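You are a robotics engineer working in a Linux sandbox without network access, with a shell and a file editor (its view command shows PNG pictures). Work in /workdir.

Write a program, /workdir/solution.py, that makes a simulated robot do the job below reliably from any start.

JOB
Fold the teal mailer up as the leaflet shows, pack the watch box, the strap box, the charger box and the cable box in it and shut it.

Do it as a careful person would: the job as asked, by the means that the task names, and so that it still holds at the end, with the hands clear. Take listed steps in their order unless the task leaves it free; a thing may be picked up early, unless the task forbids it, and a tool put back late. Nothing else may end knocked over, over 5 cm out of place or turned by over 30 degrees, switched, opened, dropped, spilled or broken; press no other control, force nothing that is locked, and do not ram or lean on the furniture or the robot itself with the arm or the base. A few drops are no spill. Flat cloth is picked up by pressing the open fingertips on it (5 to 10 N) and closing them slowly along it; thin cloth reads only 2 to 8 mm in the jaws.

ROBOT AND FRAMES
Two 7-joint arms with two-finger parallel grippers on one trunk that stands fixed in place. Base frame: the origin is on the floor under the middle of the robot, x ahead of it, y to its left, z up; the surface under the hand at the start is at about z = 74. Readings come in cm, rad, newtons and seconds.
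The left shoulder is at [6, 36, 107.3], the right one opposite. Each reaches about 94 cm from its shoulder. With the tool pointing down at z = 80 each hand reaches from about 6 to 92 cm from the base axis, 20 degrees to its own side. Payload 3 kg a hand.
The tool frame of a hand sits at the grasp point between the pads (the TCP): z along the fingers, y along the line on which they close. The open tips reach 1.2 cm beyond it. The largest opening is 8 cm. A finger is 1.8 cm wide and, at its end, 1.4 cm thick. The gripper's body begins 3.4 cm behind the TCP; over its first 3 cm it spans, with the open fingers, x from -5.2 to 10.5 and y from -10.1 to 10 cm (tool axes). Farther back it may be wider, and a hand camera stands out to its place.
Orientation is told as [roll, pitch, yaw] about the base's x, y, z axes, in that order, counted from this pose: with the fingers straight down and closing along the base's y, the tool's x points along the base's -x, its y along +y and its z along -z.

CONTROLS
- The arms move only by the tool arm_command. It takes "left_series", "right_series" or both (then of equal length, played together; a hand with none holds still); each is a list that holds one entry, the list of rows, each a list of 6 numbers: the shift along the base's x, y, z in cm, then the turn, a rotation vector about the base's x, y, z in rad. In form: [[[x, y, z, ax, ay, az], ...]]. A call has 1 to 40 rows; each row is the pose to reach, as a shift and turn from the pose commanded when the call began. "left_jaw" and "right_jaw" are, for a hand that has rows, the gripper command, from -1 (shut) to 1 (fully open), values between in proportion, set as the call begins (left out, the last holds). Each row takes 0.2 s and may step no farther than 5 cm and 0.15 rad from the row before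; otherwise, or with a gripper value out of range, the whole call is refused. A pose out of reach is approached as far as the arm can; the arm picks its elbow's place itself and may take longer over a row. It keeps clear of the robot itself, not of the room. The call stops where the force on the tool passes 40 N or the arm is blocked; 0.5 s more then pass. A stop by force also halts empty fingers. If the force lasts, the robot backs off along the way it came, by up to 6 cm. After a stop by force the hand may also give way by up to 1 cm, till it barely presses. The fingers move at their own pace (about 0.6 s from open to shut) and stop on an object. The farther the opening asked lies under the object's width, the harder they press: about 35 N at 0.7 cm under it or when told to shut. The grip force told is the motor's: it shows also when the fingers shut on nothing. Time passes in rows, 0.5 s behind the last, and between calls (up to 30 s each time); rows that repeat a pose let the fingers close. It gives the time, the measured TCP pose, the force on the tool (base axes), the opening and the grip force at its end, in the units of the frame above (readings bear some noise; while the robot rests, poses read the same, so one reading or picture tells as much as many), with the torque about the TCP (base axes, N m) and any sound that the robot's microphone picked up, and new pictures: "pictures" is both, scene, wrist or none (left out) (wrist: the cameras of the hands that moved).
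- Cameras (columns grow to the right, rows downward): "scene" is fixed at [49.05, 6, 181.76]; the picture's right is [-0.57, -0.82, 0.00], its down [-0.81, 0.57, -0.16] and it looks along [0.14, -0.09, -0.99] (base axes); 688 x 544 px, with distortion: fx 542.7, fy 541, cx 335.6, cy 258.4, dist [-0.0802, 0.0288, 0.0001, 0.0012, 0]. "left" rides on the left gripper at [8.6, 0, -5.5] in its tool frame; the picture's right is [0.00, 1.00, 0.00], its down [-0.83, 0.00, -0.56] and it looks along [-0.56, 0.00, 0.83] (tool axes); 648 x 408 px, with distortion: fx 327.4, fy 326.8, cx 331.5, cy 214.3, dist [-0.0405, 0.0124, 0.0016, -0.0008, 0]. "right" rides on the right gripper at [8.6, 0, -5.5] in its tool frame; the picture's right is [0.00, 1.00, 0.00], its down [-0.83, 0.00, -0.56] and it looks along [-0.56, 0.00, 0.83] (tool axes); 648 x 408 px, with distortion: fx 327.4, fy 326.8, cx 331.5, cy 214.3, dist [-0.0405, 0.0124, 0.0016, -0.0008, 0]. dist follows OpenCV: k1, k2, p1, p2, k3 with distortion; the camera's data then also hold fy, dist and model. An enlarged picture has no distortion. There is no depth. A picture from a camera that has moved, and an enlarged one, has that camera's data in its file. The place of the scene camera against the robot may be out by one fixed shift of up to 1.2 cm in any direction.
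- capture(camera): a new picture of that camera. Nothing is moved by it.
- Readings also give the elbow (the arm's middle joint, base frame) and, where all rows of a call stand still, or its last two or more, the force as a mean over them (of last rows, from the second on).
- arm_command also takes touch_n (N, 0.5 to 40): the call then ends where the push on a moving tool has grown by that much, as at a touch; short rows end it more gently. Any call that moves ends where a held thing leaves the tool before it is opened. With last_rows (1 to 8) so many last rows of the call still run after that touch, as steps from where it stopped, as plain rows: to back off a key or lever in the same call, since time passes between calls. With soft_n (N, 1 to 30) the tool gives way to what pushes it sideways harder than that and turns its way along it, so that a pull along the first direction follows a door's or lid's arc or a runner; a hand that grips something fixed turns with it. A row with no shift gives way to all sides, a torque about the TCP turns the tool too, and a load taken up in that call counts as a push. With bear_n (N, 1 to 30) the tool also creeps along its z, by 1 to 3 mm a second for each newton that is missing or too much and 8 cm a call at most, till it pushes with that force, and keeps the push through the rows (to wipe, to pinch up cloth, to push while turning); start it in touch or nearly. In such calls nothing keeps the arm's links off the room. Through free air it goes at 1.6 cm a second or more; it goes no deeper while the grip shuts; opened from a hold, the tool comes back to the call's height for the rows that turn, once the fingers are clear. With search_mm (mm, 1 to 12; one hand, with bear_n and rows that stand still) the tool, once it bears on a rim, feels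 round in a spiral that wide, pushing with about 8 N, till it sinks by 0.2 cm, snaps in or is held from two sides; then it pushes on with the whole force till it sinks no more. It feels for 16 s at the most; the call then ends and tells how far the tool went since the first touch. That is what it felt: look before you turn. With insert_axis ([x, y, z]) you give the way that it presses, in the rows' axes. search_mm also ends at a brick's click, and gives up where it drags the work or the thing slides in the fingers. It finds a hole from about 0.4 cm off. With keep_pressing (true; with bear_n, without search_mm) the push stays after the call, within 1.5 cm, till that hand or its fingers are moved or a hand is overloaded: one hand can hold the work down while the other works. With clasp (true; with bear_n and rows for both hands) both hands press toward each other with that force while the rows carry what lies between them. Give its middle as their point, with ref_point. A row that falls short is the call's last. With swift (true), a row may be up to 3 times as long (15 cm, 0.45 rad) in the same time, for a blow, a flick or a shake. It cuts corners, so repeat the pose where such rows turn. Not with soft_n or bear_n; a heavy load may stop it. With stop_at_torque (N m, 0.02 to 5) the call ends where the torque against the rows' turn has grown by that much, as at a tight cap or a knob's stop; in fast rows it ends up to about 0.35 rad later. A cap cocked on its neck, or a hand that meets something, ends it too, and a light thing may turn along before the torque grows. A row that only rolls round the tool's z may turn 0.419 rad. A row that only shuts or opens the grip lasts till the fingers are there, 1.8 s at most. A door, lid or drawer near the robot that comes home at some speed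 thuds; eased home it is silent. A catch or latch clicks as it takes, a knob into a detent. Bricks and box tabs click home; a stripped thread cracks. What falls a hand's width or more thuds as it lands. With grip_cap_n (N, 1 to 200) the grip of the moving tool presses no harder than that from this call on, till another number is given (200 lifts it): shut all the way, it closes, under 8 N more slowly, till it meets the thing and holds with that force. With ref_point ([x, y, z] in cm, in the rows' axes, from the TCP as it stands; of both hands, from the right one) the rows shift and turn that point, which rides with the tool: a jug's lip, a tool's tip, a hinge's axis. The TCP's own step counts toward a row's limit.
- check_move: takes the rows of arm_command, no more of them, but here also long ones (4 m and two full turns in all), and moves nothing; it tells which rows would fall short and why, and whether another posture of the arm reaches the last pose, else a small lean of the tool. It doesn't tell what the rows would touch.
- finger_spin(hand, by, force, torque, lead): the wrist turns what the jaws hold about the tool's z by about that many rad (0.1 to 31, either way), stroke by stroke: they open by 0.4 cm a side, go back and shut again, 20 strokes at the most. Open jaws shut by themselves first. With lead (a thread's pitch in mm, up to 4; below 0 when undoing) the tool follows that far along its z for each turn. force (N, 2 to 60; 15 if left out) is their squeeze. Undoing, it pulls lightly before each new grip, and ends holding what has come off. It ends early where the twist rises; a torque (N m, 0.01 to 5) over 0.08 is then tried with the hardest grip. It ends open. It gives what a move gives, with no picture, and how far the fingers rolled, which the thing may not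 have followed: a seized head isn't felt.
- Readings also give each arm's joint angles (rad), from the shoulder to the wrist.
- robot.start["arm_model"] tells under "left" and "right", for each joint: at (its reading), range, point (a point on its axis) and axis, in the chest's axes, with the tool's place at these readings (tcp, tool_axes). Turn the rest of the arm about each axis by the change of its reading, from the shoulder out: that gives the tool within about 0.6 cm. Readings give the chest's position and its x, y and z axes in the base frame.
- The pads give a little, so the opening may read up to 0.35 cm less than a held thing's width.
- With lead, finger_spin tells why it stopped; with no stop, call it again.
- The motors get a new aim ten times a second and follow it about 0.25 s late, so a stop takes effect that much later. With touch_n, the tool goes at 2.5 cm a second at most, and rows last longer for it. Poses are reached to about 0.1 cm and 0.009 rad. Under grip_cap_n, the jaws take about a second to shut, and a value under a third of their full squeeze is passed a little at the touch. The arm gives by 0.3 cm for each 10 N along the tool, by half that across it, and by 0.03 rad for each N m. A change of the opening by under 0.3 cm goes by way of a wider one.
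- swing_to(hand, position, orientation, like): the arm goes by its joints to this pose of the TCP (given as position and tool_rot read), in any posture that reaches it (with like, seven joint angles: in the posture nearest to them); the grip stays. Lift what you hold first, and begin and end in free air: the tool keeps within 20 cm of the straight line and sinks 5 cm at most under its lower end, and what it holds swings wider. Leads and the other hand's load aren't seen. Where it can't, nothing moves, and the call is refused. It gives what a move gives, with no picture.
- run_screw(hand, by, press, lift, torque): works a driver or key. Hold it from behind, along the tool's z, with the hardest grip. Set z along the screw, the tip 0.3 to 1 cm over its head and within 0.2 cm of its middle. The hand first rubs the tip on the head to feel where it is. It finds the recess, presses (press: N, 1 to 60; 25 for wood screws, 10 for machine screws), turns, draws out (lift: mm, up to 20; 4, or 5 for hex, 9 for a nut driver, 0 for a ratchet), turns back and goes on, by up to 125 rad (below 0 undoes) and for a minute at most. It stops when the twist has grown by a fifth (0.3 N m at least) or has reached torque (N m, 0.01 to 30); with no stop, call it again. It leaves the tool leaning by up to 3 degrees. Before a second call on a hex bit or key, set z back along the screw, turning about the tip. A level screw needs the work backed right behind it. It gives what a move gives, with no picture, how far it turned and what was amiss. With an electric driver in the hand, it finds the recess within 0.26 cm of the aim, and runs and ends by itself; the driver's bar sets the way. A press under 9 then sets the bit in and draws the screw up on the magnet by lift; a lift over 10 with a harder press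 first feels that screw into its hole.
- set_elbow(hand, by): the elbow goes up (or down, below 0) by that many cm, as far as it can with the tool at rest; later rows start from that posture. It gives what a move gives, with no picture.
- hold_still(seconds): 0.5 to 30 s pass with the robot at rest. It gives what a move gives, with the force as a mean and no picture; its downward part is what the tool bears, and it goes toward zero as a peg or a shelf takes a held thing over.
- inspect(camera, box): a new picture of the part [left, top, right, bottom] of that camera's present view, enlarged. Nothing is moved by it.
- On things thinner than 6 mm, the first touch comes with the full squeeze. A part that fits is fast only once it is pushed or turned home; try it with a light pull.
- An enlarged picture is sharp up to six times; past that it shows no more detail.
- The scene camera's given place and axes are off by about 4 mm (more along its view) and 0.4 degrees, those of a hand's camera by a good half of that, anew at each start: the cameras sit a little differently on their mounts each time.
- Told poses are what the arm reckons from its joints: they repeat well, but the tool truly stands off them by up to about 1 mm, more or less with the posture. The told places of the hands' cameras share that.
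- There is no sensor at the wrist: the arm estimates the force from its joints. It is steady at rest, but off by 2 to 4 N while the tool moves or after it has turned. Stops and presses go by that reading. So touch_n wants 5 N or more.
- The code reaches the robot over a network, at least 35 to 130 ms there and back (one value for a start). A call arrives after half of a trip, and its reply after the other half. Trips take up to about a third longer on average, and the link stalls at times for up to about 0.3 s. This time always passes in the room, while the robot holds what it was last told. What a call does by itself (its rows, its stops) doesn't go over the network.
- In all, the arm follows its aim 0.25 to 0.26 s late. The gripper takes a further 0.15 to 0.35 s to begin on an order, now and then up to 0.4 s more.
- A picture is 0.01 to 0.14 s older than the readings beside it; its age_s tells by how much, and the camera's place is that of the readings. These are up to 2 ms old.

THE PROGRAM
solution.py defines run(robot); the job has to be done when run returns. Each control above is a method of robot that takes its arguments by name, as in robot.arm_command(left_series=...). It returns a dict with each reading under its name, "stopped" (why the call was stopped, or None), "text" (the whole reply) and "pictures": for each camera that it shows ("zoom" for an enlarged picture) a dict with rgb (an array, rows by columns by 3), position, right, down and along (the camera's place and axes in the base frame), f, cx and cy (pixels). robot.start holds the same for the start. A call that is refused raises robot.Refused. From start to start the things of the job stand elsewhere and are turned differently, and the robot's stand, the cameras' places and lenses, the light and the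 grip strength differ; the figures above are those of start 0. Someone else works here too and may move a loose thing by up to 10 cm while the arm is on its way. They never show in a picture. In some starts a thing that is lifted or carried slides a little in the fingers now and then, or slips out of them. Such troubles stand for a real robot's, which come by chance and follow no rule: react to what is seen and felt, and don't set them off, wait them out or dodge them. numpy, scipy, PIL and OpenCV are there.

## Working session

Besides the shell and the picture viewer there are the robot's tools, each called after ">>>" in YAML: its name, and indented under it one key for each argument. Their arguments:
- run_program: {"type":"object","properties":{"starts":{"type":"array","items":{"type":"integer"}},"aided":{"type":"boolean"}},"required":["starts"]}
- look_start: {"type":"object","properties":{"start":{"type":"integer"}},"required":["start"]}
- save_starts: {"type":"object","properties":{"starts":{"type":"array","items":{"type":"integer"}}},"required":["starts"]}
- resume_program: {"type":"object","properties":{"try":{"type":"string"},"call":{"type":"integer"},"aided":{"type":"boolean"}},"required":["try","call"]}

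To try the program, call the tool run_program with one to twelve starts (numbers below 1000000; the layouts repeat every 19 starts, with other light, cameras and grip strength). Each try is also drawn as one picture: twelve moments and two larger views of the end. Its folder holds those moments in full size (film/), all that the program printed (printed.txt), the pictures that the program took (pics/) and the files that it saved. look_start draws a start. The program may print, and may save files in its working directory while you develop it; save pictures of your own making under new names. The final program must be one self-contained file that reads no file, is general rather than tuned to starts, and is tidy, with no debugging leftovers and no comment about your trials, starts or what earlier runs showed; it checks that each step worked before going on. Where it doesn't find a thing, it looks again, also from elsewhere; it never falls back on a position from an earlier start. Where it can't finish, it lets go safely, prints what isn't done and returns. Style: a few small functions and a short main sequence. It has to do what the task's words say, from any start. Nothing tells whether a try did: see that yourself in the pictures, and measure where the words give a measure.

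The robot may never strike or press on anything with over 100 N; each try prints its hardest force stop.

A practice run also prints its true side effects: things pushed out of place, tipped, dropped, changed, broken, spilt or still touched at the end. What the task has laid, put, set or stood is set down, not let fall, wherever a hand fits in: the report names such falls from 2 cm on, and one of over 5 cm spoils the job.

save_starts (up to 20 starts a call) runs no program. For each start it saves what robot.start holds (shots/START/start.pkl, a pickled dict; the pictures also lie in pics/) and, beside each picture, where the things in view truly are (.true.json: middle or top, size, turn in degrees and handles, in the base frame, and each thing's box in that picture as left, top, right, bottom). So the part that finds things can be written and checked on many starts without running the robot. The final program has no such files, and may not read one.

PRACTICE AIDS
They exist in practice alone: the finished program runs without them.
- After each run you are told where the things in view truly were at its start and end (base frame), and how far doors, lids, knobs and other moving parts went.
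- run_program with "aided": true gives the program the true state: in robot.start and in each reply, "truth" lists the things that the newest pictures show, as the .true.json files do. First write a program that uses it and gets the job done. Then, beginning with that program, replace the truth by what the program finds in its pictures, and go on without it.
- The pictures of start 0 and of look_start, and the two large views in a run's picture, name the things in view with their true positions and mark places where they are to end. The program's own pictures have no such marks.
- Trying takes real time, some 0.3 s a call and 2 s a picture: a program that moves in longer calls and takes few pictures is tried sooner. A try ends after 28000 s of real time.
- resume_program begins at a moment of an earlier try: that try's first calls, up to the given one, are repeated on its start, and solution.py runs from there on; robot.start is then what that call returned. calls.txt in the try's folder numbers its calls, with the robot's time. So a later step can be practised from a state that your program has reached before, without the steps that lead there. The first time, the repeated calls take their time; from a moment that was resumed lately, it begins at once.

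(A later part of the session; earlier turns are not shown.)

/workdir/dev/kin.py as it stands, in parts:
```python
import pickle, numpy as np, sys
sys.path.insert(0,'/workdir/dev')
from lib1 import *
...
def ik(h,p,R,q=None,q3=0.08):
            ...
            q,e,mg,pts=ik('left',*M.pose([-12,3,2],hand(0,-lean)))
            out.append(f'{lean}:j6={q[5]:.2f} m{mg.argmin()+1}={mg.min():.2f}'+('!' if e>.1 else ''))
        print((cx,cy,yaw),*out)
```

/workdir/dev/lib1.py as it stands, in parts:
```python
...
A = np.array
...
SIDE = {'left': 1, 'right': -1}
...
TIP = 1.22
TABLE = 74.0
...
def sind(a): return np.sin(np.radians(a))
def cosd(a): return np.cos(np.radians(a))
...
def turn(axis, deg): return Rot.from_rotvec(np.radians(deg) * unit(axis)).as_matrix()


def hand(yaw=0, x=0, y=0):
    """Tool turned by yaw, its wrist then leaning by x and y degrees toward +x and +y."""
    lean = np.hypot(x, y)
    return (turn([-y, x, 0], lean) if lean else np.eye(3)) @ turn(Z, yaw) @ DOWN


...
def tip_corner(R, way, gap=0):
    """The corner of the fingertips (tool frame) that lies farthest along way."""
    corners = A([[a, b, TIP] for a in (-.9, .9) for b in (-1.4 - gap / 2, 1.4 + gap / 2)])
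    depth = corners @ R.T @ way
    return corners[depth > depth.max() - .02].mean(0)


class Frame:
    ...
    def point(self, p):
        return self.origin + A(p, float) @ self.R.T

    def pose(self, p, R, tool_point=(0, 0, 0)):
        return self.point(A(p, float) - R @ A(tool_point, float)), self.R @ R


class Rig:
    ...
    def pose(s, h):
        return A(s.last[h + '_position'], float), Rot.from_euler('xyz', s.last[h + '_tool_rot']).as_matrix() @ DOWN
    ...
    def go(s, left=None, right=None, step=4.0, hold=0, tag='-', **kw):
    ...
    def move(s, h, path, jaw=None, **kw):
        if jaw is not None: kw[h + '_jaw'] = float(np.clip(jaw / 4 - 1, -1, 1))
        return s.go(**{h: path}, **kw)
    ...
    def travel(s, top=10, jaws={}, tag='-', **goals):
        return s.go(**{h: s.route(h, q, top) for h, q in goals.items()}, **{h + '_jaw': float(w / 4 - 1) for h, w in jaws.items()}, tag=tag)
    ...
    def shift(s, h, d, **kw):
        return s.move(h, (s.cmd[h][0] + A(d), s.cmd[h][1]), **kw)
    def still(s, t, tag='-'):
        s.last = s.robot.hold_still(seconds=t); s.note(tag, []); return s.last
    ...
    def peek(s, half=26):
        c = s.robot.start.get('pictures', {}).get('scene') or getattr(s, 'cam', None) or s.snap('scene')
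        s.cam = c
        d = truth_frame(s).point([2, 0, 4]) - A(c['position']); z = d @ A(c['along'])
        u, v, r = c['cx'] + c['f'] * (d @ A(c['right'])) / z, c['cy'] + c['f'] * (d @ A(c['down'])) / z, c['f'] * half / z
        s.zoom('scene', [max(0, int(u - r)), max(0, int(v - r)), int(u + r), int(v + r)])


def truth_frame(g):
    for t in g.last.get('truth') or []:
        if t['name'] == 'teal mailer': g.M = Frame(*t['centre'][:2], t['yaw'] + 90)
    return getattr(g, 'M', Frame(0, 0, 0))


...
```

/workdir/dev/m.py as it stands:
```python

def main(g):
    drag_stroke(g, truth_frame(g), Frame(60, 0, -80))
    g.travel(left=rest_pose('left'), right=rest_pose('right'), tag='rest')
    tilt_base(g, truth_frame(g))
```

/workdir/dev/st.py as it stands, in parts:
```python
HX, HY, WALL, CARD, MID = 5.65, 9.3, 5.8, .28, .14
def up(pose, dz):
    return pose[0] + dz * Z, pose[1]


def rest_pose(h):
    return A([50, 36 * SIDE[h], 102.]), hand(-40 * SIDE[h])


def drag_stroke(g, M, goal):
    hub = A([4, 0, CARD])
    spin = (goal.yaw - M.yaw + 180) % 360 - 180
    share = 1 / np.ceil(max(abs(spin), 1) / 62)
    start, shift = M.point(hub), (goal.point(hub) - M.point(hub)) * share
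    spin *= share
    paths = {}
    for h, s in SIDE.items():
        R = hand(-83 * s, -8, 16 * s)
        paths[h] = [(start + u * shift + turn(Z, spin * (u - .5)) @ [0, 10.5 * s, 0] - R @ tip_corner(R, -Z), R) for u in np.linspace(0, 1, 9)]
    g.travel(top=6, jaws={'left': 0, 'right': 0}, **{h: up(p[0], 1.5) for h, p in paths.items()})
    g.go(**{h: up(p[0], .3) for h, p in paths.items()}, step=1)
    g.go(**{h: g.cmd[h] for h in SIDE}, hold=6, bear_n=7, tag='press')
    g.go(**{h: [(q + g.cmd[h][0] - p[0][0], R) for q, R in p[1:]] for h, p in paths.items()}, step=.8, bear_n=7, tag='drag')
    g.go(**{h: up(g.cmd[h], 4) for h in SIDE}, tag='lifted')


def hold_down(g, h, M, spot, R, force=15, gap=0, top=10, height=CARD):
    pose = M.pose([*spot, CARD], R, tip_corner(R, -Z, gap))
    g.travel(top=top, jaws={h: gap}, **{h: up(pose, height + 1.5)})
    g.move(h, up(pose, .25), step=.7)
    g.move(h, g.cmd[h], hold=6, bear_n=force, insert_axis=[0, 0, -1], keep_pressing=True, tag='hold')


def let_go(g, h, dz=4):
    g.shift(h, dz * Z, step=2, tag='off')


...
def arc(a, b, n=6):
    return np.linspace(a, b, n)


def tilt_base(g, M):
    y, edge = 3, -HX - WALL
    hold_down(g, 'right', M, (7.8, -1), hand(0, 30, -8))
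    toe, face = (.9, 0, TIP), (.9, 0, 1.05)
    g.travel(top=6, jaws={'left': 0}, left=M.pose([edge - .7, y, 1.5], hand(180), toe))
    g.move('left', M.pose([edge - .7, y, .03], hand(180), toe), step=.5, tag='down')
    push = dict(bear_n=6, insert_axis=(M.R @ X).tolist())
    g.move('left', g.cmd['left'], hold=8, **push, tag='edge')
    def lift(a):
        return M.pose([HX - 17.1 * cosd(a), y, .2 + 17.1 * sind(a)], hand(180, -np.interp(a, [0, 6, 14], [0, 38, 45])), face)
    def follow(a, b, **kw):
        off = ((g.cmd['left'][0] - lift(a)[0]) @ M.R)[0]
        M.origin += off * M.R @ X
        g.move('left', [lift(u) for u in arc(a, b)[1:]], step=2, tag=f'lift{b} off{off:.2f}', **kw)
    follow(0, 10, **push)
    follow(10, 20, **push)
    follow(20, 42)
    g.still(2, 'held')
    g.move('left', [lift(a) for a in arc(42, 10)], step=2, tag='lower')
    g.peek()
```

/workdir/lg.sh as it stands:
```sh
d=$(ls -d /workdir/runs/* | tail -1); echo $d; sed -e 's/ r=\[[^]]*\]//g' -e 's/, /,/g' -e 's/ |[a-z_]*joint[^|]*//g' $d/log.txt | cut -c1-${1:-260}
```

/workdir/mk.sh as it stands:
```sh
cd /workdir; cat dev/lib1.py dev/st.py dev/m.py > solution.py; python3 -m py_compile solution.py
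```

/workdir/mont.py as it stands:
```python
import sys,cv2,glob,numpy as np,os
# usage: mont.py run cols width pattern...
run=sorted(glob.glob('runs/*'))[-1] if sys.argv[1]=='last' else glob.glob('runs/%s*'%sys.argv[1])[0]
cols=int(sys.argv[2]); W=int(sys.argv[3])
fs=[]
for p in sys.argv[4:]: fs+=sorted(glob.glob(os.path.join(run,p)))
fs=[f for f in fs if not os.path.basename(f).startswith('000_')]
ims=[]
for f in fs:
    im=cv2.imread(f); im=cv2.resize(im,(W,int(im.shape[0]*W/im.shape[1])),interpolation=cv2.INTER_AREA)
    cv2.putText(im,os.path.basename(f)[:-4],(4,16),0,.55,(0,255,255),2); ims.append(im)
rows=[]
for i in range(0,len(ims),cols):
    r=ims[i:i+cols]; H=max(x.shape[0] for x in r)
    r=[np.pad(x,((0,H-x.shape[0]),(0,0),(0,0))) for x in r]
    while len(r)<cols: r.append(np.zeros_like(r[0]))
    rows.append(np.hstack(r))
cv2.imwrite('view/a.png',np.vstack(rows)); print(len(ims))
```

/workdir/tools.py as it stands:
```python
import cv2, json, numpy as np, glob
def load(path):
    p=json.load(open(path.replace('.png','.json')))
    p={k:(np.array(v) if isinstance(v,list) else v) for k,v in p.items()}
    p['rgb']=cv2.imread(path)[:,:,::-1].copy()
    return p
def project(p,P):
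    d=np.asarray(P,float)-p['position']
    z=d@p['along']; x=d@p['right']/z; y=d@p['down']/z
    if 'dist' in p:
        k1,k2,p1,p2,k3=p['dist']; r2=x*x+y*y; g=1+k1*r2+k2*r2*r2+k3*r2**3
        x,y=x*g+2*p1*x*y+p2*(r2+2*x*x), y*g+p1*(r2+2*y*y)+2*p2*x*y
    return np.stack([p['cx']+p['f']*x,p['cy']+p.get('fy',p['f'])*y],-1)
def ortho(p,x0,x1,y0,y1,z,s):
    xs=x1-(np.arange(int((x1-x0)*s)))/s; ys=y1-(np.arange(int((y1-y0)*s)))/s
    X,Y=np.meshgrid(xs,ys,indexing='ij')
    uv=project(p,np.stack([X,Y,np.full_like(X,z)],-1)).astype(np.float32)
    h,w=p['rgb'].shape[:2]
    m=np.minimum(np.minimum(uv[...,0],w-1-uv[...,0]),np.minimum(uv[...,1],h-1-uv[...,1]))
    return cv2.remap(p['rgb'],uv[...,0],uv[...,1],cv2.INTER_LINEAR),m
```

View /workdir/view/a.png

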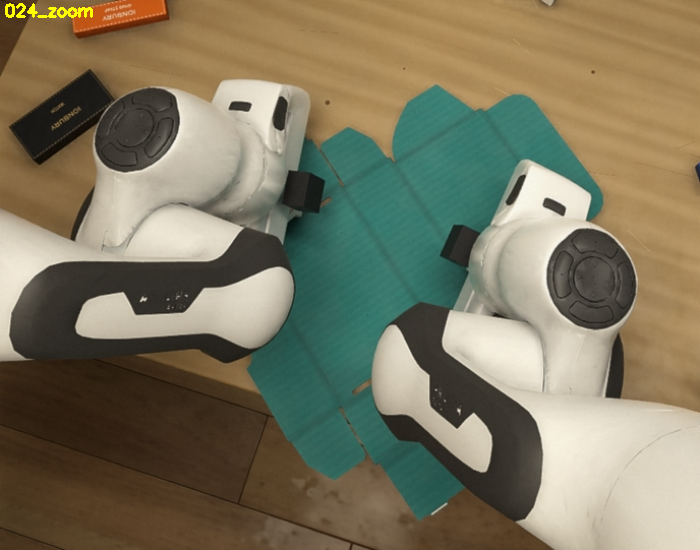

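```bash
cd /workdir; python3 - <<'E'
s=open('dev/st.py').read()
a=s.index("    g.go(**{h: up(p[0], .3) for h"); b=s.index("    g.go(**{h: up(g.cmd[h], 4)")
s=s[:a]+'''    g.go(**{h: up(p[0], -.5) for h, p in paths.items()}, step=1, tag='press')
    g.go(**{h: [up(q, -.5) for q in p[1:]] for h, p in paths.items()}, step=.6, tag='drag')
'''+s[b:]
open('dev/st.py','w').write(s)
E
sh mk.sh
```

```text
(no output)
```

>>> resume_program:
  try: "027_start13"
  call: 11
  aided: true

```text
start 13: the program ran to its end; ended at 31 s after 5 calls; force stops 1, the hardest at 40 N; side effects: post box is still touched; post box lid is still touched; picture: runs/030_start13/film.png
truly, at the start (base frame, cm): teal mailer middle [60.5, -2.0, 74.1], turned -90.0 degrees; watch box middle [64.2, 32.9, 74.9], turned 147.0 degrees; teal mailer inside top [60.9, -2.0, 74.3], turned -90.0 degrees; strap box middle [76.7, 32.1, 74.8], turned 120.0 degrees; charger box middle [56.8, -39.5, 74.9], turned 136.0 degrees; cable box middle [77.9, -34.1, 74.8], turned -60.0 degrees; teal mailer left front ear middle [52.1, 9.5, 74.1], turned to -0.0 degrees (shut 90.0, open 0.0); teal mailer left inner wall middle [60.5, 16.7, 74.1], turned to 0.0 degrees (shut 90.0, open 0.0); teal mailer left wall top middle [60.5, 13.5, 74.1], turned to 0.0 degrees (shut 90.0, open 0.0); teal mailer left outer wall middle [60.5, 10.3, 74.1], turned to -0.0 degrees (shut 90.0, open 0.0); teal mailer right inner wall middle [60.5, -20.6, 74.1], turned to 0.0 degrees (shut 90.0, open 0.0); teal mailer right wall top middle [60.5, -17.5, 74.1], turned to 0.0 degrees (shut 90.0, open 0.0); teal mailer right front ear middle [52.1, -13.5, 74.1], turned to -0.0 degrees (shut 90.0, open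 0.0); teal mailer right outer wall middle [60.5, -14.2, 74.1], turned to -0.0 degrees (shut 90.0, open 0.0); teal mailer front wall middle [52.0, -2.0, 74.1], turned to 0.0 degrees (shut 90.0, open 0.0); teal mailer left back ear middle [68.9, 9.5, 74.1], turned to 0.0 degrees (shut 90.0, open 0.0)
truly, at the end (base frame, cm): teal mailer middle [57.6, 0.0, 74.2], turned -128.0 degrees; watch box middle [64.2, 32.9, 74.9], turned 147.0 degrees; teal mailer inside top [58.0, -0.2, 74.3], turned -128.0 degrees; strap box middle [76.7, 32.1, 74.8], turned 120.0 degrees; charger box middle [56.8, -39.5, 74.9], turned 136.0 degrees; cable box middle [77.9, -34.1, 74.8], turned -60.0 degrees; teal mailer left outer wall middle [65.2, 9.7, 74.2], turned to 0.1 degrees (shut 90.0, open 0.0); teal mailer right lid wing middle [64.8, -18.6, 74.2], turned to 0.4 degrees (shut 90.0, open 0.0); teal mailer right back ear middle [57.2, -14.2, 74.2], turned to 0.5 degrees (shut 90.0, open 0.0); teal mailer left front ear middle [58.0, 14.3, 74.2], turned to 0.1 degrees (shut 90.0, open 0.0); teal mailer back wall middle [64.4, -5.2, 74.1], turned to -0.0 degrees (shut 90.0, open 0.0); teal mailer lid middle [71.0, -10.4, 74.1], turned to 0.0 degrees (shut 90.0, open 0.0); teal mailer left wall top middle [67.2, 12.3, 74.2], turned to 0.0 degrees (shut 90.0, open 0.0); teal mailer front wall middle [50.9, 5.3, 74.2], turned to 0.3 degrees (shut 90.0, open 0.0); teal mailer left inner wall middle [69.1, 14.8, 74.2], turned to -0.0 degrees (shut 90.0, open 0.0); teal mailer left back ear middle [71.3, 3.9, 74.2], turned to 0.5 degrees (shut 90.0, open 0.0)
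truly, parts that move: teal mailer left front ear turns from 90 (shut) to 0 (open) degrees: -0 at the start, -0 to 0.1 on the way, 0.1 at the end; teal mailer left inner wall turns from 90 (shut) to 0 (open) degrees: 0 at the start, 0 to 0 on the way, -0 at the end; teal mailer left wall top turns from 90 (shut) to 0 (open) degrees: 0 at the start, 0 to 0 on the way, 0 at the end; teal mailer left outer wall turns from 90 (shut) to 0 (open) degrees: -0 at the start, -0 to 0.1 on the way, 0.1 at the end; teal mailer right inner wall turns from 90 (shut) to 0 (open) degrees: 0 at the start, 0 to 0 on the way, -0 at the end; teal mailer right wall top turns from 90 (shut) to 0 (open) degrees: 0 at the start, 0 to 0 on the way, -0 at the end; teal mailer right front ear turns from 90 (shut) to 0 (open) degrees: -0 at the start, -0 to 0.1 on the way, 0.1 at the end; teal mailer right outer wall turns from 90 (shut) to 0 (open) degrees: -0 at the start, -0 to -0 on the way, 0 at the end
```

```bash
cd /workdir; sh lg.sh
```

```text
/workdir/runs/030_start13
#2 press t=29.1 L p=[-3.18,6.42,1.76] F=[-2,-1,11] R p=[13.51,-5.18,1.75] F=[-1,-3,8] || M=57.0,0.0,-28
#3 drag t=31.0 L p=[-2.42,7.56,1.93] F=[2,1,6] w=1.04 R p=[12.7,-6.01,1.81] F=[1,-2,2] STOP:stopped in row 7 (left hand): the force on the tool passed its limit at 40 N (the readings || M=57.5,0.0,-37
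HALT stop
```

```bash
cd /workdir; cat runs/030_start13/calls.txt | tail -8; ls runs/030_start13/film; grep -h "STOP" runs/01[3-8]*/log.txt | cut -c1-420 | head -12
```

```text
9 18.1 s arm_command
10 19.6 s arm_command
11 23.6 s arm_command
12 27.8 s arm_command
13 29.1 s arm_command
14 31.0 s arm_command
15 31.2 s capture
16 31.3 s inspect
00_20s.png
01_20s.png
02_28s.png
03_28s.png
04_28s.png
05_28s.png
06_31s.png
07_31s.png
08_31s.png
09_31s.png
10_31s.png
11_31s.png
#9 6 t=17.2 R p=[53.46, -0.8, 75.81] F=[2.3, 1.6, -0.2] w=7.13 r=[2.9, -0.2, 89.7] STOP:stopped in row 1 (right hand): the force on the tool passed its limit at 40 N (the readings are from after the ||  M=61.1,3.1,-90
#3 drag t=7.7 L p=[57.98, 2.99, 75.53] F=[-0.8, 2.9, 0.3] w=7.99 r=[0.0, 0.1, -90.0] STOP:stopped in row 7 (left hand): the force on the tool passed its limit at 40 N (the readings are from after the  ||  M=58.5,2.9,-90
#7  t=18.6 R p=[43.0, -2.13, 75.56] F=[-3.8, 0.1, 4.8] w=2.98 r=[-82.8, 0.6, 89.9] STOP:stopped in row 4 (right hand): the force on the tool passed its limit at 48 N (the readings are from after the ||  M=58.5,2.9,-90
#8 pinch t=19.8 R p=[42.91, -2.16, 75.07] F=[-1.7, 1.1, 1.1] w=0.98 r=[-84.1, 0.7, 90.1] STOP:stopped in row 3 (right hand): the force on the tool passed its limit at 50 N (the readings are from after the ||  M=58.5,2.9,-90
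#9 60 t=20.9 R p=[42.89, -2.22, 74.91] F=[-5.7, -0.2, 5.5] w=0.0 r=[-83.8, 0.9, 89.9] STOP:stopped in row 3 (right hand): the force on the tool passed its limit at 42 N (the readings are from after the ||  M=58.5,2.9,-90
#11 90 t=22.3 R p=[43.36, -2.19, 75.48] F=[-3.7, 3.6, 2.7] w=0.22 r=[-64.4, 1.3, 90.5] STOP:stopped in row 4 (right hand): the force on the tool passed its limit at 49 N (the readings are from after the ||  M=58.5,2.9,-90
#12 ease t=23.8 R p=[44.69, -2.25, 76.15] F=[2.7, 3.0, 3.7] w=0.6 r=[-43.8, 1.1, 91.4] STOP:stopped in row 5 (right hand): the force on the tool passed its limit at 40 N (the readings are from after the ||  M=58.5,2.9,-90
#13 open t=24.7 R p=[46.62, -2.17, 78.28] F=[-0.1, 2.2, 2.9] w=6.6 r=[-44.2, 0.6, 90.7] STOP:stopped in row 2 (right hand): the force on the tool passed its limit at 51 N (the readings are from after the ||  M=58.5,2.9,-90
#10 drag t=25.7 L p=[61.73, 3.98, 75.54] F=[-3.1, 1.7, 0.5] w=1.01 r=[0.0, -0.1, 0.0] STOP:stopped in row 6 (left hand): the force on the tool passed its limit at 40 N (the readings are from after the  ||  M=60.7,3.7,-90
#15 drag t=37.8 L p=[61.44, 2.5, 75.75] F=[-2.1, 1.7, 2.9] w=0.0 r=[0.2, 19.5, 0.1] STOP:stopped in row 17 (left hand): the force on the tool passed its limit at 40 N (the readings are from after the ||  M=61.0,3.2,-90
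#2 bear t=10.0 R p=[48.51, -0.04, 75.28] F=[-2.1, 0.4, -0.4] w=0.0 r=[-0.1, 0.3, 0.1] STOP:stopped in row 3 (left hand): the force on the tool passed its limit at 40 N (the readings are from after the  ||  M=60.9,3.0,-90
#8 roll45 t=13.9 R p=[60.59, -19.4, 75.85] F=[-1.7, -2.6, -1.3] w=0.0 r=[0.1, 38.1, -90.1] STOP:stopped in row 4 (left hand): the force on the tool passed its limit at 40 N (the readings are from after the  ||  M=60.6,3.6,-90
```

```bash
cd /workdir; python3 - <<'E'
s=open('dev/st.py').read()
a=s.index("def drag_stroke"); b=s.index("def hold_down")
s=s[:a]+'''GRIPS = [((0, 18.5), (0, -18.5)), ((24.8, 0), (-8.3, 0)), ((18, 10.6), (-8.3, -11.3)), ((18, -10.6), (-8.3, 11.3))]


def plan_stroke(M, goal, front=49):
    """The two spots to press and their tracks for the longest stroke toward the goal."""
    hub, best = A([5, 0, 0]), None
    spin = (goal.yaw - M.yaw + 180) % 360 - 180
    for share in np.linspace(1, .1, 10):
        for pair in GRIPS + [p[::-1] for p in GRIPS]:
            left, right = (A([M.point(hub) + u * (goal.point(hub) - M.point(hub)) + turn(Z, M.yaw + u * share * spin) @ ([*p, CARD] - hub)
                              for u in np.linspace(0, 1, 9)]) for p in pair)
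            room = min(min(left[:, 0].min(), right[:, 0].min()) - front - 1.5, (left - right)[:, 1].min() - 22,
                       77 - np.hypot(*(left[:, :2] - [6, 36]).T).max(), 77 - np.hypot(*(right[:, :2] - [6, -36]).T).max())
            score = 10 * min(room, 0) + 10 * share + .1 * room
            if best is None or score > best[0]:
                best = score, dict(left=left, right=right)
    return best[1]


def drag_stroke(g, M, goal):
    paths = {}
    for h, track in plan_stroke(M, goal).items():
        R = hand(-83 * SIDE[h], -8, 14 * SIDE[h])
        paths[h] = [(p - R @ tip_corner(R, -Z), R) for p in track]
    g.travel(top=6, jaws={'left': 0, 'right': 0}, **{h: up(p[0], 1.5) for h, p in paths.items()})
    g.go(**{h: up(p[0], -.3) for h, p in paths.items()}, step=1, tag='press')
    g.go(**{h: [up(q, -.3) for q in p[1:]] for h, p in paths.items()}, step=.8, tag='drag')
    g.go(**{h: up(g.cmd[h], 4) for h in SIDE}, tag='lifted')


'''+s[b:]
open('dev/st.py','w').write(s)
open('dev/m.py','w').write('''
def main(g):
    for _ in range(2):
        drag_stroke(g, truth_frame(g), Frame(60, 0, -80))
    g.travel(left=rest_pose('left'), right=rest_pose('right'), tag='rest')
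    tilt_base(g, truth_frame(g))
''')
E
sh mk.sh
```

```text
(no output)
```

>>> resume_program:
  try: "027_start13"
  call: 11
  aided: true

```text
start 13: the program ran to its end; ended at 75 s after 22 calls; force stops 0; side effects: post box back is still touched; picture: runs/031_start13/film.png
truly, at the start (base frame, cm): teal mailer middle [60.5, -2.0, 74.1], turned -90.0 degrees; watch box middle [64.2, 32.9, 74.9], turned 147.0 degrees; teal mailer inside top [60.9, -2.0, 74.3], turned -90.0 degrees; strap box middle [76.7, 32.1, 74.8], turned 120.0 degrees; charger box middle [56.8, -39.5, 74.9], turned 136.0 degrees; cable box middle [77.9, -34.1, 74.8], turned -60.0 degrees; teal mailer left front ear middle [52.1, 9.5, 74.1], turned to -0.0 degrees (shut 90.0, open 0.0); teal mailer left inner wall middle [60.5, 16.7, 74.1], turned to 0.0 degrees (shut 90.0, open 0.0); teal mailer left wall top middle [60.5, 13.5, 74.1], turned to 0.0 degrees (shut 90.0, open 0.0); teal mailer left outer wall middle [60.5, 10.3, 74.1], turned to -0.0 degrees (shut 90.0, open 0.0); teal mailer right inner wall middle [60.5, -20.6, 74.1], turned to 0.0 degrees (shut 90.0, open 0.0); teal mailer right wall top middle [60.5, -17.5, 74.1], turned to 0.0 degrees (shut 90.0, open 0.0); teal mailer right front ear middle [52.1, -13.5, 74.1], turned to -0.0 degrees (shut 90.0, open 0.0); teal mailer right outer wall middle [60.5, -14.2, 74.1], turned to -0.0 degrees (shut 90.0, open 0.0); teal mailer front wall middle [52.0, -2.0, 74.1], turned to 0.0 degrees (shut 90.0, open 0.0); teal mailer left back ear middle [68.9, 9.5, 74.1], turned to 0.0 degrees (shut 90.0, open 0.0)
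truly, at the end (base frame, cm): teal mailer middle [60.3, -0.4, 74.2], turned -168.0 degrees; teal mailer inside top [60.4, -0.8, 74.3], turned -168.0 degrees; strap box middle [76.7, 32.1, 74.8], turned 120.0 degrees; charger box middle [56.8, -39.5, 74.9], turned 136.0 degrees; cable box middle [77.9, -34.1, 74.8], turned -60.0 degrees; teal mailer back wall middle [62.1, -8.8, 74.1], turned to 0.1 degrees (shut 90.0, open 0.0); teal mailer front wall middle [58.5, 7.9, 74.2], turned to -0.1 degrees (shut 90.0, open 0.0); teal mailer lid middle [63.8, -17.0, 74.2], turned to 0.0 degrees (shut 90.0, open 0.0); teal mailer left front ear middle [69.8, 10.2, 74.2], turned to -0.0 degrees (shut 90.0, open 0.0); teal mailer left back ear middle [73.3, -6.3, 74.2], turned to 0.1 degrees (shut 90.0, open 0.0); teal mailer right back ear middle [50.8, -11.0, 74.2], turned to 0.1 degrees (shut 90.0, open 0.0); teal mailer left lid wing middle [73.9, -14.9, 74.2], turned to 0.1 degrees (shut 90.0, open 0.0); teal mailer left outer wall middle [72.3, 2.1, 74.2], turned to 0.0 degrees (shut 90.0, open 0.0); teal mailer right outer wall middle [48.3, -3.0, 74.2], turned to 0.0 degrees (shut 90.0, open 0.0); teal mailer right front ear middle [47.3, 5.4, 74.2], turned to 0.0 degrees (shut 90.0, open 0.0); teal mailer left wall top middle [75.4, 2.8, 74.2], turned to 0.0 degrees (shut 90.0, open 0.0)
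truly, parts that move: teal mailer left front ear turns from 90 (shut) to 0 (open) degrees: -0 at the start, -0.1 to 0.1 on the way, -0 at the end; teal mailer left inner wall turns from 90 (shut) to 0 (open) degrees: 0 at the start, 0 to 0 on the way, 0 at the end; teal mailer left wall top turns from 90 (shut) to 0 (open) degrees: 0 at the start, 0 to 0 on the way, 0 at the end; teal mailer left outer wall turns from 90 (shut) to 0 (open) degrees: -0 at the start, -0 to 0.5 on the way, 0 at the end; teal mailer right inner wall turns from 90 (shut) to 0 (open) degrees: 0 at the start, 0 to 0 on the way, -0 at the end; teal mailer right wall top turns from 90 (shut) to 0 (open) degrees: 0 at the start, 0 to 0 on the way, -0 at the end; teal mailer right front ear turns from 90 (shut) to 0 (open) degrees: -0 at the start, -0 to 0.1 on the way, 0 at the end; teal mailer right outer wall turns from 90 (shut) to 0 (open) degrees: -0 at the start, -0 to 0.6 on the way, 0 at the end
```

```bash
cd /workdir; sh lg.sh
```

```text
/workdir/runs/031_start13
#2 press t=28.9 L p=[-6.99,11.49,1.77] F=[-2,0,7] R p=[18.99,-9.61,1.77] F=[-1,-2,5] || M=57.0,0.0,-28
#3 drag t=33.7 L p=[-6.25,13.31,1.74] F=[-2,-1,10] R p=[16.6,-11.2,1.72] F=[3,2,6] || M=60.0,-0.1,-73
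#4 lifted t=35.1 L p=[-6.1,13.44,5.56] F=[-1,-1,1] R p=[16.5,-11.23,5.49] F=[1,0,0] || M=59.9,-0.1,-73
#6 press t=38.7 L p=[-7.56,0.98,1.77] F=[-1,-2,7] R p=[24.79,1.29,1.74] F=[0,-2,5] || M=60.0,-0.1,-73
#7 drag t=40.3 L p=[-7.73,1.33,1.74] F=[1,-2,7] R p=[24.62,0.56,1.78] F=[1,3,4] || M=60.1,-0.1,-78
#8 lifted t=41.8 L p=[-7.71,1.33,5.48] F=[-1,1,2] R p=[24.6,0.39,5.52] F=[0,0,0] || M=60.1,-0.1,-78
#9 rest t=45.8 L p=[-37.4,-2.47,28.05] F=[1,0,1] R p=[33.03,-17.32,27.98] F=[1,1,0] || M=60.1,-0.1,-78
#12 hold t=54.8 R p=[7.63,0.27,1.82] F=[0,-1,14] || M=60.1,-0.1,-78
#14 down t=62.8 L p=[-13.03,2.87,1.27] F=[3,0,-3] || M=60.1,-0.1,-78
#15 edge t=65.2 L p=[-12.26,2.97,1.23] F=[-6,0,-1] || M=60.2,-0.2,-78
#16 lift10 off0.21 t=67.4 L p=[-12.68,3.01,3.45] F=[-7,0,-2] || b=9 f=4 M=60.3,-0.7,-78 tilt9
#17 lift20 off0.30 t=68.6 L p=[-11.54,2.68,6.15] F=[1,-2,-2] || b=0 f=-0 M=60.3,-0.4,-78
#18 lift42 off0.09 t=70.2 L p=[-8.2,2.94,11.76] F=[1,-2,0] || M=60.3,-0.4,-78
#19 held t=72.8 || M=60.3,-0.4,-78
#20 lower t=74.9 L p=[-12.33,2.89,3.31] F=[1,0,0] || M=60.3,-0.4,-78
```

```bash
cd /workdir
cat > /tmp/e.py <<'E'
import sys; sys.path.insert(0,'/workdir'); sys.path.insert(0,'/workdir/dev')
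from tools import *
import glob
p=load(glob.glob('/workdir/runs/031_start13/pics/*scene.png')[-1] if 0 else sorted(glob.glob('/workdir/shots/13/pics/*scene.png'))[0])
im,m=ortho(p,20,100,-60,60,74,6)
im=im[:,:,::-1].copy()
for x in range(20,100,10): cv2.line(im,(0,(100-x)*6),(20,(100-x)*6),(0,255,255)); cv2.putText(im,str(x),(22,(100-x)*6+4),0,.4,(0,255,255))
cv2.imwrite('/workdir/view/a.png',im)
from kin import *
for ex in (43.5,46,49):
  for cy,yaw in [(0,-25),(-5,-25),(-5,-10),(-8,-35)]:
    M=Frame(ex+11.45*cosd(yaw)+3*sind(yaw)-3.2,cy,yaw); out=[]
    for lean in (0,10,20,30):
        q,e,mg,pts=ik('left',*M.pose([-12.5,3,-1.3],hand(0,-lean)))
        out.append(f'{lean}:j6={q[5]:.2f} m{mg.argmin()+1}={mg.min():.2f}'+('!' if e>.1 else ''))
    print((ex,round(M.origin[0],1),cy,yaw),*out,np.round(pts[5]))
E
python3 /tmp/e.py
```

```text
(43.5, np.float64(49.4), 0, -25) 0:j6=0.10 m4=0.51 10:j6=-0.17 m6=0.40 20:j6=-0.46 m6=0.11 30:j6=-0.75 m6=-0.17 [23. 16. 86.]
(43.5, np.float64(49.4), -5, -25) 0:j6=0.17 m4=0.61 10:j6=-0.09 m6=0.48 20:j6=-0.36 m6=0.21 30:j6=-0.65 m6=-0.07 [23. 11. 86.]
(43.5, np.float64(51.1), -5, -10) 0:j6=0.21 m4=0.68 10:j6=-0.00 m6=0.57 20:j6=-0.20 m6=0.37 30:j6=0.37 m7=-0.50 [36.  5. 94.]
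(43.5, np.float64(48.0), -8, -35) 0:j6=0.19 m4=0.65 10:j6=-0.09 m6=0.49 20:j6=-0.37 m6=0.21 30:j6=-0.65 m6=-0.08 [25. 12. 86.]
(46, np.float64(51.9), 0, -25) 0:j6=0.14 m4=0.57 10:j6=-0.13 m6=0.44 20:j6=-0.42 m6=0.16 30:j6=-0.71 m6=-0.13 [26. 16. 86.]
(46, np.float64(51.9), -5, -25) 0:j6=0.20 m4=0.67 10:j6=-0.06 m6=0.52 20:j6=-0.33 m6=0.25 30:j6=-0.61 m6=-0.04 [26. 11. 86.]
(46, np.float64(53.6), -5, -10) 0:j6=0.24 m4=0.74 10:j6=0.03 m6=0.60 20:j6=-0.18 m6=0.39 30:j6=0.35 m7=-0.44 [39.  6. 94.]
(46, np.float64(50.5), -8, -35) 0:j6=0.22 m4=0.71 10:j6=-0.05 m6=0.53 20:j6=-0.33 m6=0.24 30:j6=-0.62 m6=-0.04 [27. 12. 86.]
(49, np.float64(54.9), 0, -25) 0:j6=0.19 m4=0.65 10:j6=-0.09 m6=0.49 20:j6=-0.37 m6=0.21 30:j6=-0.66 m6=-0.08 [29. 16. 86.]
(49, np.float64(54.9), -5, -25) 0:j6=0.25 m4=0.75 10:j6=-0.02 m6=0.56 20:j6=-0.29 m6=0.29 30:j6=-0.57 m6=0.01 [29. 11. 86.]
(49, np.float64(56.6), -5, -10) 0:j6=0.29 m4=0.81 10:j6=0.06 m6=0.64 20:j6=-0.15 m6=0.42 30:j6=0.32 m7=-0.37 [41.  6. 94.]
(49, np.float64(53.5), -8, -35) 0:j6=0.27 m4=0.78 10:j6=-0.01 m6=0.57 20:j6=-0.29 m6=0.29 30:j6=-0.57 m6=0.01 [30. 12. 86.]
```

View /workdir/view/a.png

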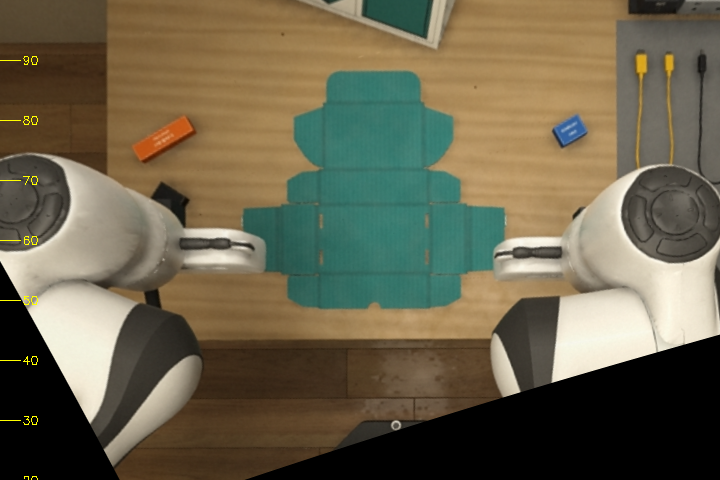

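```bash
cd /workdir; python3 - <<'E'
s=open('dev/st.py').read()
s=s.replace("def drag_stroke(g, M, goal):","def drag_stroke(g, M, goal, front):").replace("plan_stroke(M, goal).items()","plan_stroke(M, goal, front).items()")
s=s[:s.index('def tilt_base')]
s+='''def edge_pose(M, hinge, reach, a, y, lean, depth, feed):
    """The left finger's side against the front edge of a part that stands at angle a, its tip depth below it."""
    edge = A([hinge - reach * cosd(a) - MID * sind(a) + feed, y, reach * sind(a) + MID * (1 - cosd(a))])
    return M.pose(edge, hand(0, -lean), (-.9, 0, TIP - depth))


def tilt_base(g, M):
    hold_down(g, 'right', M, (7, -1), hand(0, 20, -10), force=13)
    lift = lambda a, feed=.4: edge_pose(M, HX, 2 * HX + WALL, a, 3, 20, 2.6, feed)
    g.travel(top=6, jaws={'left': 0}, left=up(lift(0, -1), 4))
    g.move('left', [lift(0, -1), lift(0)], step=1.5, tag='edge')
    g.move('left', [lift(a) for a in arc(0, 42, 8)], step=2, tag='lift')
    g.move('left', [lift(a, f) for a, f in ((34, .3), (26, 0), (20, -1.5), (20, -4))], step=2, tag='lower')
    g.shift('right', 1.5 * Z, step=.3, tag='off')


def fold_front(g, M):
    hold_down(g, 'right', M, (-1.3, -2), hand(0, 45, -8), force=16)
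    def push(a, feed=.5):
        if a <= 70:
            return edge_pose(M, -HX, WALL, a, 3, 20, np.interp(a, [0, 30, 70], [2.6, 2.6, 1.1]), feed)
        spot = [-HX - 4.7 * cosd(a) - MID * sind(a) + feed * sind(a), 3, MID + 4.7 * sind(a) - MID * cosd(a) + .4 * feed * cosd(a)]
        return M.pose(spot, hand(0, -np.interp(a, [70, 120], [20, 30])), (-.9, 0, TIP))
    g.travel(top=6, left=up(push(0, -1), 4))
    g.move('left', [push(0, -1), push(0)], step=1.5, tag='edge')
    g.move('left', [push(a) for a in arc(0, 70, 8)], step=1, tag='70')
    g.move('left', [push(a) for a in arc(80, 140, 7)], step=1, tag='140')
    g.still(6, 'held')
    g.move('left', [push(a, 0) for a in arc(130, 80, 6)] + [push(70, -2)], step=1.5, tag='back')
    let_go(g, 'right')
'''
open('dev/st.py','w').write(s)
open('dev/m.py','w').write('''
def main(g):
    for _ in range(2):
        drag_stroke(g, truth_frame(g), Frame(51.2, -6, -10), 43.5)
    g.travel(left=rest_pose('left'), right=rest_pose('right'), tag='rest')
    tilt_base(g, truth_frame(g))
    fold_front(g, truth_frame(g))
    g.peek()
''')
E
sh mk.sh
```

```text
(no output)
```

>>> resume_program:
  try: "027_start13"
  call: 11
  aided: true

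```text
start 13: the program crashed; ended at 87 s after 29 calls; force stops 0; side effects: none; picture: runs/032_start13/film.png
truly, at the start (base frame, cm): teal mailer middle [60.5, -2.0, 74.1], turned -90.0 degrees; watch box middle [64.2, 32.9, 74.9], turned 147.0 degrees; teal mailer inside top [60.9, -2.0, 74.3], turned -90.0 degrees; strap box middle [76.7, 32.1, 74.8], turned 120.0 degrees; charger box middle [56.8, -39.5, 74.9], turned 136.0 degrees; cable box middle [77.9, -34.1, 74.8], turned -60.0 degrees; teal mailer left front ear middle [52.1, 9.5, 74.1], turned to -0.0 degrees (shut 90.0, open 0.0); teal mailer left inner wall middle [60.5, 16.7, 74.1], turned to 0.0 degrees (shut 90.0, open 0.0); teal mailer left wall top middle [60.5, 13.5, 74.1], turned to 0.0 degrees (shut 90.0, open 0.0); teal mailer left outer wall middle [60.5, 10.3, 74.1], turned to -0.0 degrees (shut 90.0, open 0.0); teal mailer right inner wall middle [60.5, -20.6, 74.1], turned to 0.0 degrees (shut 90.0, open 0.0); teal mailer right wall top middle [60.5, -17.5, 74.1], turned to 0.0 degrees (shut 90.0, open 0.0); teal mailer right front ear middle [52.1, -13.5, 74.1], turned to -0.0 degrees (shut 90.0, open 0.0); teal mailer right outer wall middle [60.5, -14.2, 74.1], turned to -0.0 degrees (shut 90.0, open 0.0); teal mailer front wall middle [52.0, -2.0, 74.1], turned to 0.0 degrees (shut 90.0, open 0.0); teal mailer left back ear middle [68.9, 9.5, 74.1], turned to 0.0 degrees (shut 90.0, open 0.0)
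truly, at the end (base frame, cm): teal mailer middle [51.7, -6.0, 75.4], turned -101.0 degrees; watch box middle [64.2, 32.9, 74.9], turned 147.0 degrees; teal mailer inside top [52.1, -6.1, 75.5], turned -101.0 degrees; strap box middle [76.7, 32.1, 74.8], turned 120.0 degrees; charger box middle [56.8, -39.5, 74.9], turned 136.0 degrees; cable box middle [77.9, -34.1, 74.8], turned -60.0 degrees; teal mailer front wall middle [46.4, -5.0, 79.5], turned to 80.7 degrees (shut 90.0, open 0.0); teal mailer left front ear middle [48.5, 6.3, 79.4], turned to -0.8 degrees (shut 90.0, open 0.0); teal mailer back wall middle [59.9, -7.5, 74.2], turned to 12.7 degrees (shut 90.0, open 0.0); teal mailer right front ear middle [44.2, -16.3, 79.4], turned to -0.8 degrees (shut 90.0, open 0.0); teal mailer right outer wall middle [49.4, -18.0, 75.4], turned to 0.1 degrees (shut 90.0, open 0.0); teal mailer left outer wall middle [53.9, 6.1, 75.4], turned to 0.0 degrees (shut 90.0, open 0.0); teal mailer right back ear middle [57.7, -18.8, 74.2], turned to 0.0 degrees (shut 90.0, open 0.0); teal mailer right wall top middle [48.8, -21.2, 75.4], turned to -0.1 degrees (shut 90.0, open 0.0); teal mailer left back ear middle [61.9, 3.8, 74.2], turned to 0.1 degrees (shut 90.0, open 0.0); teal mailer left wall top middle [54.5, 9.2, 75.4], turned to -0.1 degrees (shut 90.0, open 0.0)
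truly, parts that move: teal mailer left front ear turns from 90 (shut) to 0 (open) degrees: -0 at the start, -6.8 to 0.1 on the way, -0.8 at the end; teal mailer left inner wall turns from 90 (shut) to 0 (open) degrees: 0 at the start, 0 to 0.1 on the way, 0.1 at the end; teal mailer left wall top turns from 90 (shut) to 0 (open) degrees: 0 at the start, -0.1 to 0 on the way, -0.1 at the end; teal mailer left outer wall turns from 90 (shut) to 0 (open) degrees: -0 at the start, -0 to 1.5 on the way, 0 at the end; teal mailer right inner wall turns from 90 (shut) to 0 (open) degrees: 0 at the start, 0 to 0.1 on the way, 0.1 at the end; teal mailer right wall top turns from 90 (shut) to 0 (open) degrees: 0 at the start, -0.1 to 0 on the way, -0.1 at the end; teal mailer right front ear turns from 90 (shut) to 0 (open) degrees: -0 at the start, -6.8 to 0.1 on the way, -0.8 at the end; teal mailer right outer wall turns from 90 (shut) to 0 (open) degrees: -0 at the start, -0 to 1.5 on the way, 0.1 at the end
Traceback (most recent call last):
  File "solution.py", line 164, in run
    try: main(g)
         ~~~~^^^
  File "solution.py", line 266, in main
    g.peek()
    ~~~~~~^^
  File "solution.py", line 153, in peek
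    s.zoom('scene', [max(0, int(u - r)), max(0, int(v - r)), int(u + r), int(v + r)])
    ~~~~~~^^^^^^^^^^^^^^^^^^^^^^^^^^^^^^^^^^^^^^^^^^^^^^^^^^^^^^^^^^^^^^^^^^^^^^^^^^^
  File "solution.py", line 147, in zoom
    r = s.robot.inspect(camera=cam, box=box); s.n += 1; return r['pictures']['zoom']
Refused: 547 is not a number from 0 to 544
```

```bash
cd /workdir; sh lg.sh
```

```text
/workdir/runs/032_start13
#2 press t=28.9 L p=[1.31,18.75,1.79] F=[-1,0,6] R p=[0.97,-17.55,1.73] F=[0,-1,7] || M=57.0,0.0,-28
#3 drag t=32.7 L p=[0.58,17.59,1.76] F=[2,2,8] R p=[1.09,-18.65,1.71] F=[0,2,7] || M=51.8,-5.3,-11
#4 lifted t=34.1 L p=[0.62,17.67,5.52] F=[0,-1,2] R p=[1.16,-18.48,5.5] F=[1,-2,-1] || M=51.7,-5.4,-11
#6 press t=36.8 L p=[1.33,18.3,1.75] F=[-2,0,8] R p=[1.18,-17.82,1.73] F=[-1,-1,7] || M=51.7,-5.4,-11
#7 drag t=37.8 L p=[1.34,18.16,1.76] F=[1,1,6] R p=[1.2,-18.03,1.74] F=[0,3,5] || M=51.3,-5.8,-10
#8 lifted t=39.2 L p=[1.27,18.2,5.55] F=[0,0,2] R p=[1.11,-17.99,5.52] F=[1,-2,-2] || M=51.3,-5.9,-10
#9 rest t=43.0 L p=[-8.62,41.03,28.03] F=[0,0,1] R p=[4.0,-29.87,27.98] F=[1,0,0] || M=51.3,-5.9,-10
#12 hold t=50.3 R p=[6.63,0.2,1.75] F=[-1,-2,13] || M=51.3,-5.9,-10
#14 edge t=56.6 L p=[-11.8,2.88,-1.61] F=[-6,-1,1] || M=51.4,-5.9,-10
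#15 lift t=58.8 L p=[-8.89,2.82,9.83] F=[-2,-1,0] || b=40 f=5 M=52.9,-6.1,-10 tilt40
#16 lower t=60.8 L p=[-15.21,2.87,4.27] F=[1,-2,0] || b=13 f=1 M=51.6,-5.9,-10 tilt13
#17 off t=62.6 R p=[6.53,0.15,2.72] F=[2,1,0] || M=51.4,-5.9,-10 tilt13
#20 hold t=68.5 R p=[-0.92,-0.8,1.77] F=[1,-3,17] || M=51.3,-5.9,-10
#22 edge t=71.8 L p=[-11.88,2.87,-1.64] F=[-6,0,1] || M=51.6,-5.9,-10
#23 70 t=74.2 L p=[-8.54,2.89,5.24] F=[-1,-1,-4] || f=70 M=51.6,-6.0,-11
#24 140 t=76.2 L p=[-3.63,2.87,4.04] F=[-4,1,8] || f=137 LfE=-4 RfE=-4 M=51.6,-6.0,-11
#25 held t=82.8 || LfE=-7 RfE=-7 M=51.6,-6.0,-11
#26 back t=84.8 L p=[-10.99,2.86,5.34] F=[1,0,1] || f=81 LfE=-1 RfE=-1 M=51.6,-6.0,-11
#27 off t=86.2 R p=[-1.25,-0.85,5.31] F=[3,0,1] || M=51.7,-6.0,-11 tilt13
```

```bash
cd /workdir
ls runs/024_start0/pics runs/025_start0/pics | head -40; sed -n 1,30p dev/handpic.py; python3 mont.py 024 3 420 'pics/*left.png' 'pics/*zoom.png'
```

```text
runs/024_start0/pics:
000_left.json
000_left.png
000_right.json
000_right.png
000_scene.json
000_scene.png
004_zoom.json
004_zoom.png
006_zoom.json
006_zoom.png
009_zoom.json
009_zoom.png
011_zoom.json
011_zoom.png

runs/025_start0/pics:
000_left.json
000_left.png
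000_right.json
000_right.png
000_scene.json
000_scene.png
import sys; sys.path.insert(0,'.')
from tools import *
run=sorted(glob.glob('runs/*'))[-1]
poses=[json.loads(l[5:]) for l in open(run+'/log.txt') if l.startswith('POSE')]
fs=sorted(glob.glob(run+'/pics/*zoom.png')); out=[]
for f,(P,R) in list(zip(fs,poses))[:3]:
    p=load(f); P=np.array(P); R=np.array(R); s=20
    side=R[:,0] if abs(R[2,0])<.5 else R[:,1]
    a,b=np.meshgrid(np.arange(-13,13,1/s),np.arange(-26,3,1/s))
    uv=project(p,P+a[...,None]*side+b[...,None]*R[:,2]).astype(np.float32)
    im=cv2.remap(p['rgb'],uv[...,0],uv[...,1],cv2.INTER_LINEAR)[:,:,::-1].copy()
    for k in range(-12,13,2):
        cv2.line(im,((k+13)*s,0),((k+13)*s,8),(0,0,255)); cv2.putText(im,str(k),((k+13)*s-6,20),0,.35,(0,0,255))
        for m in range(-24,3,2): cv2.circle(im,((k+13)*s,(m+26)*s),1,(0,0,255),-1)
    for m in range(-24,3,2): cv2.putText(im,str(m),(0,(m+26)*s+4),0,.35,(0,0,255))
    out.append(im)
cv2.imwrite('view/a.png',np.hstack(out))
4
```

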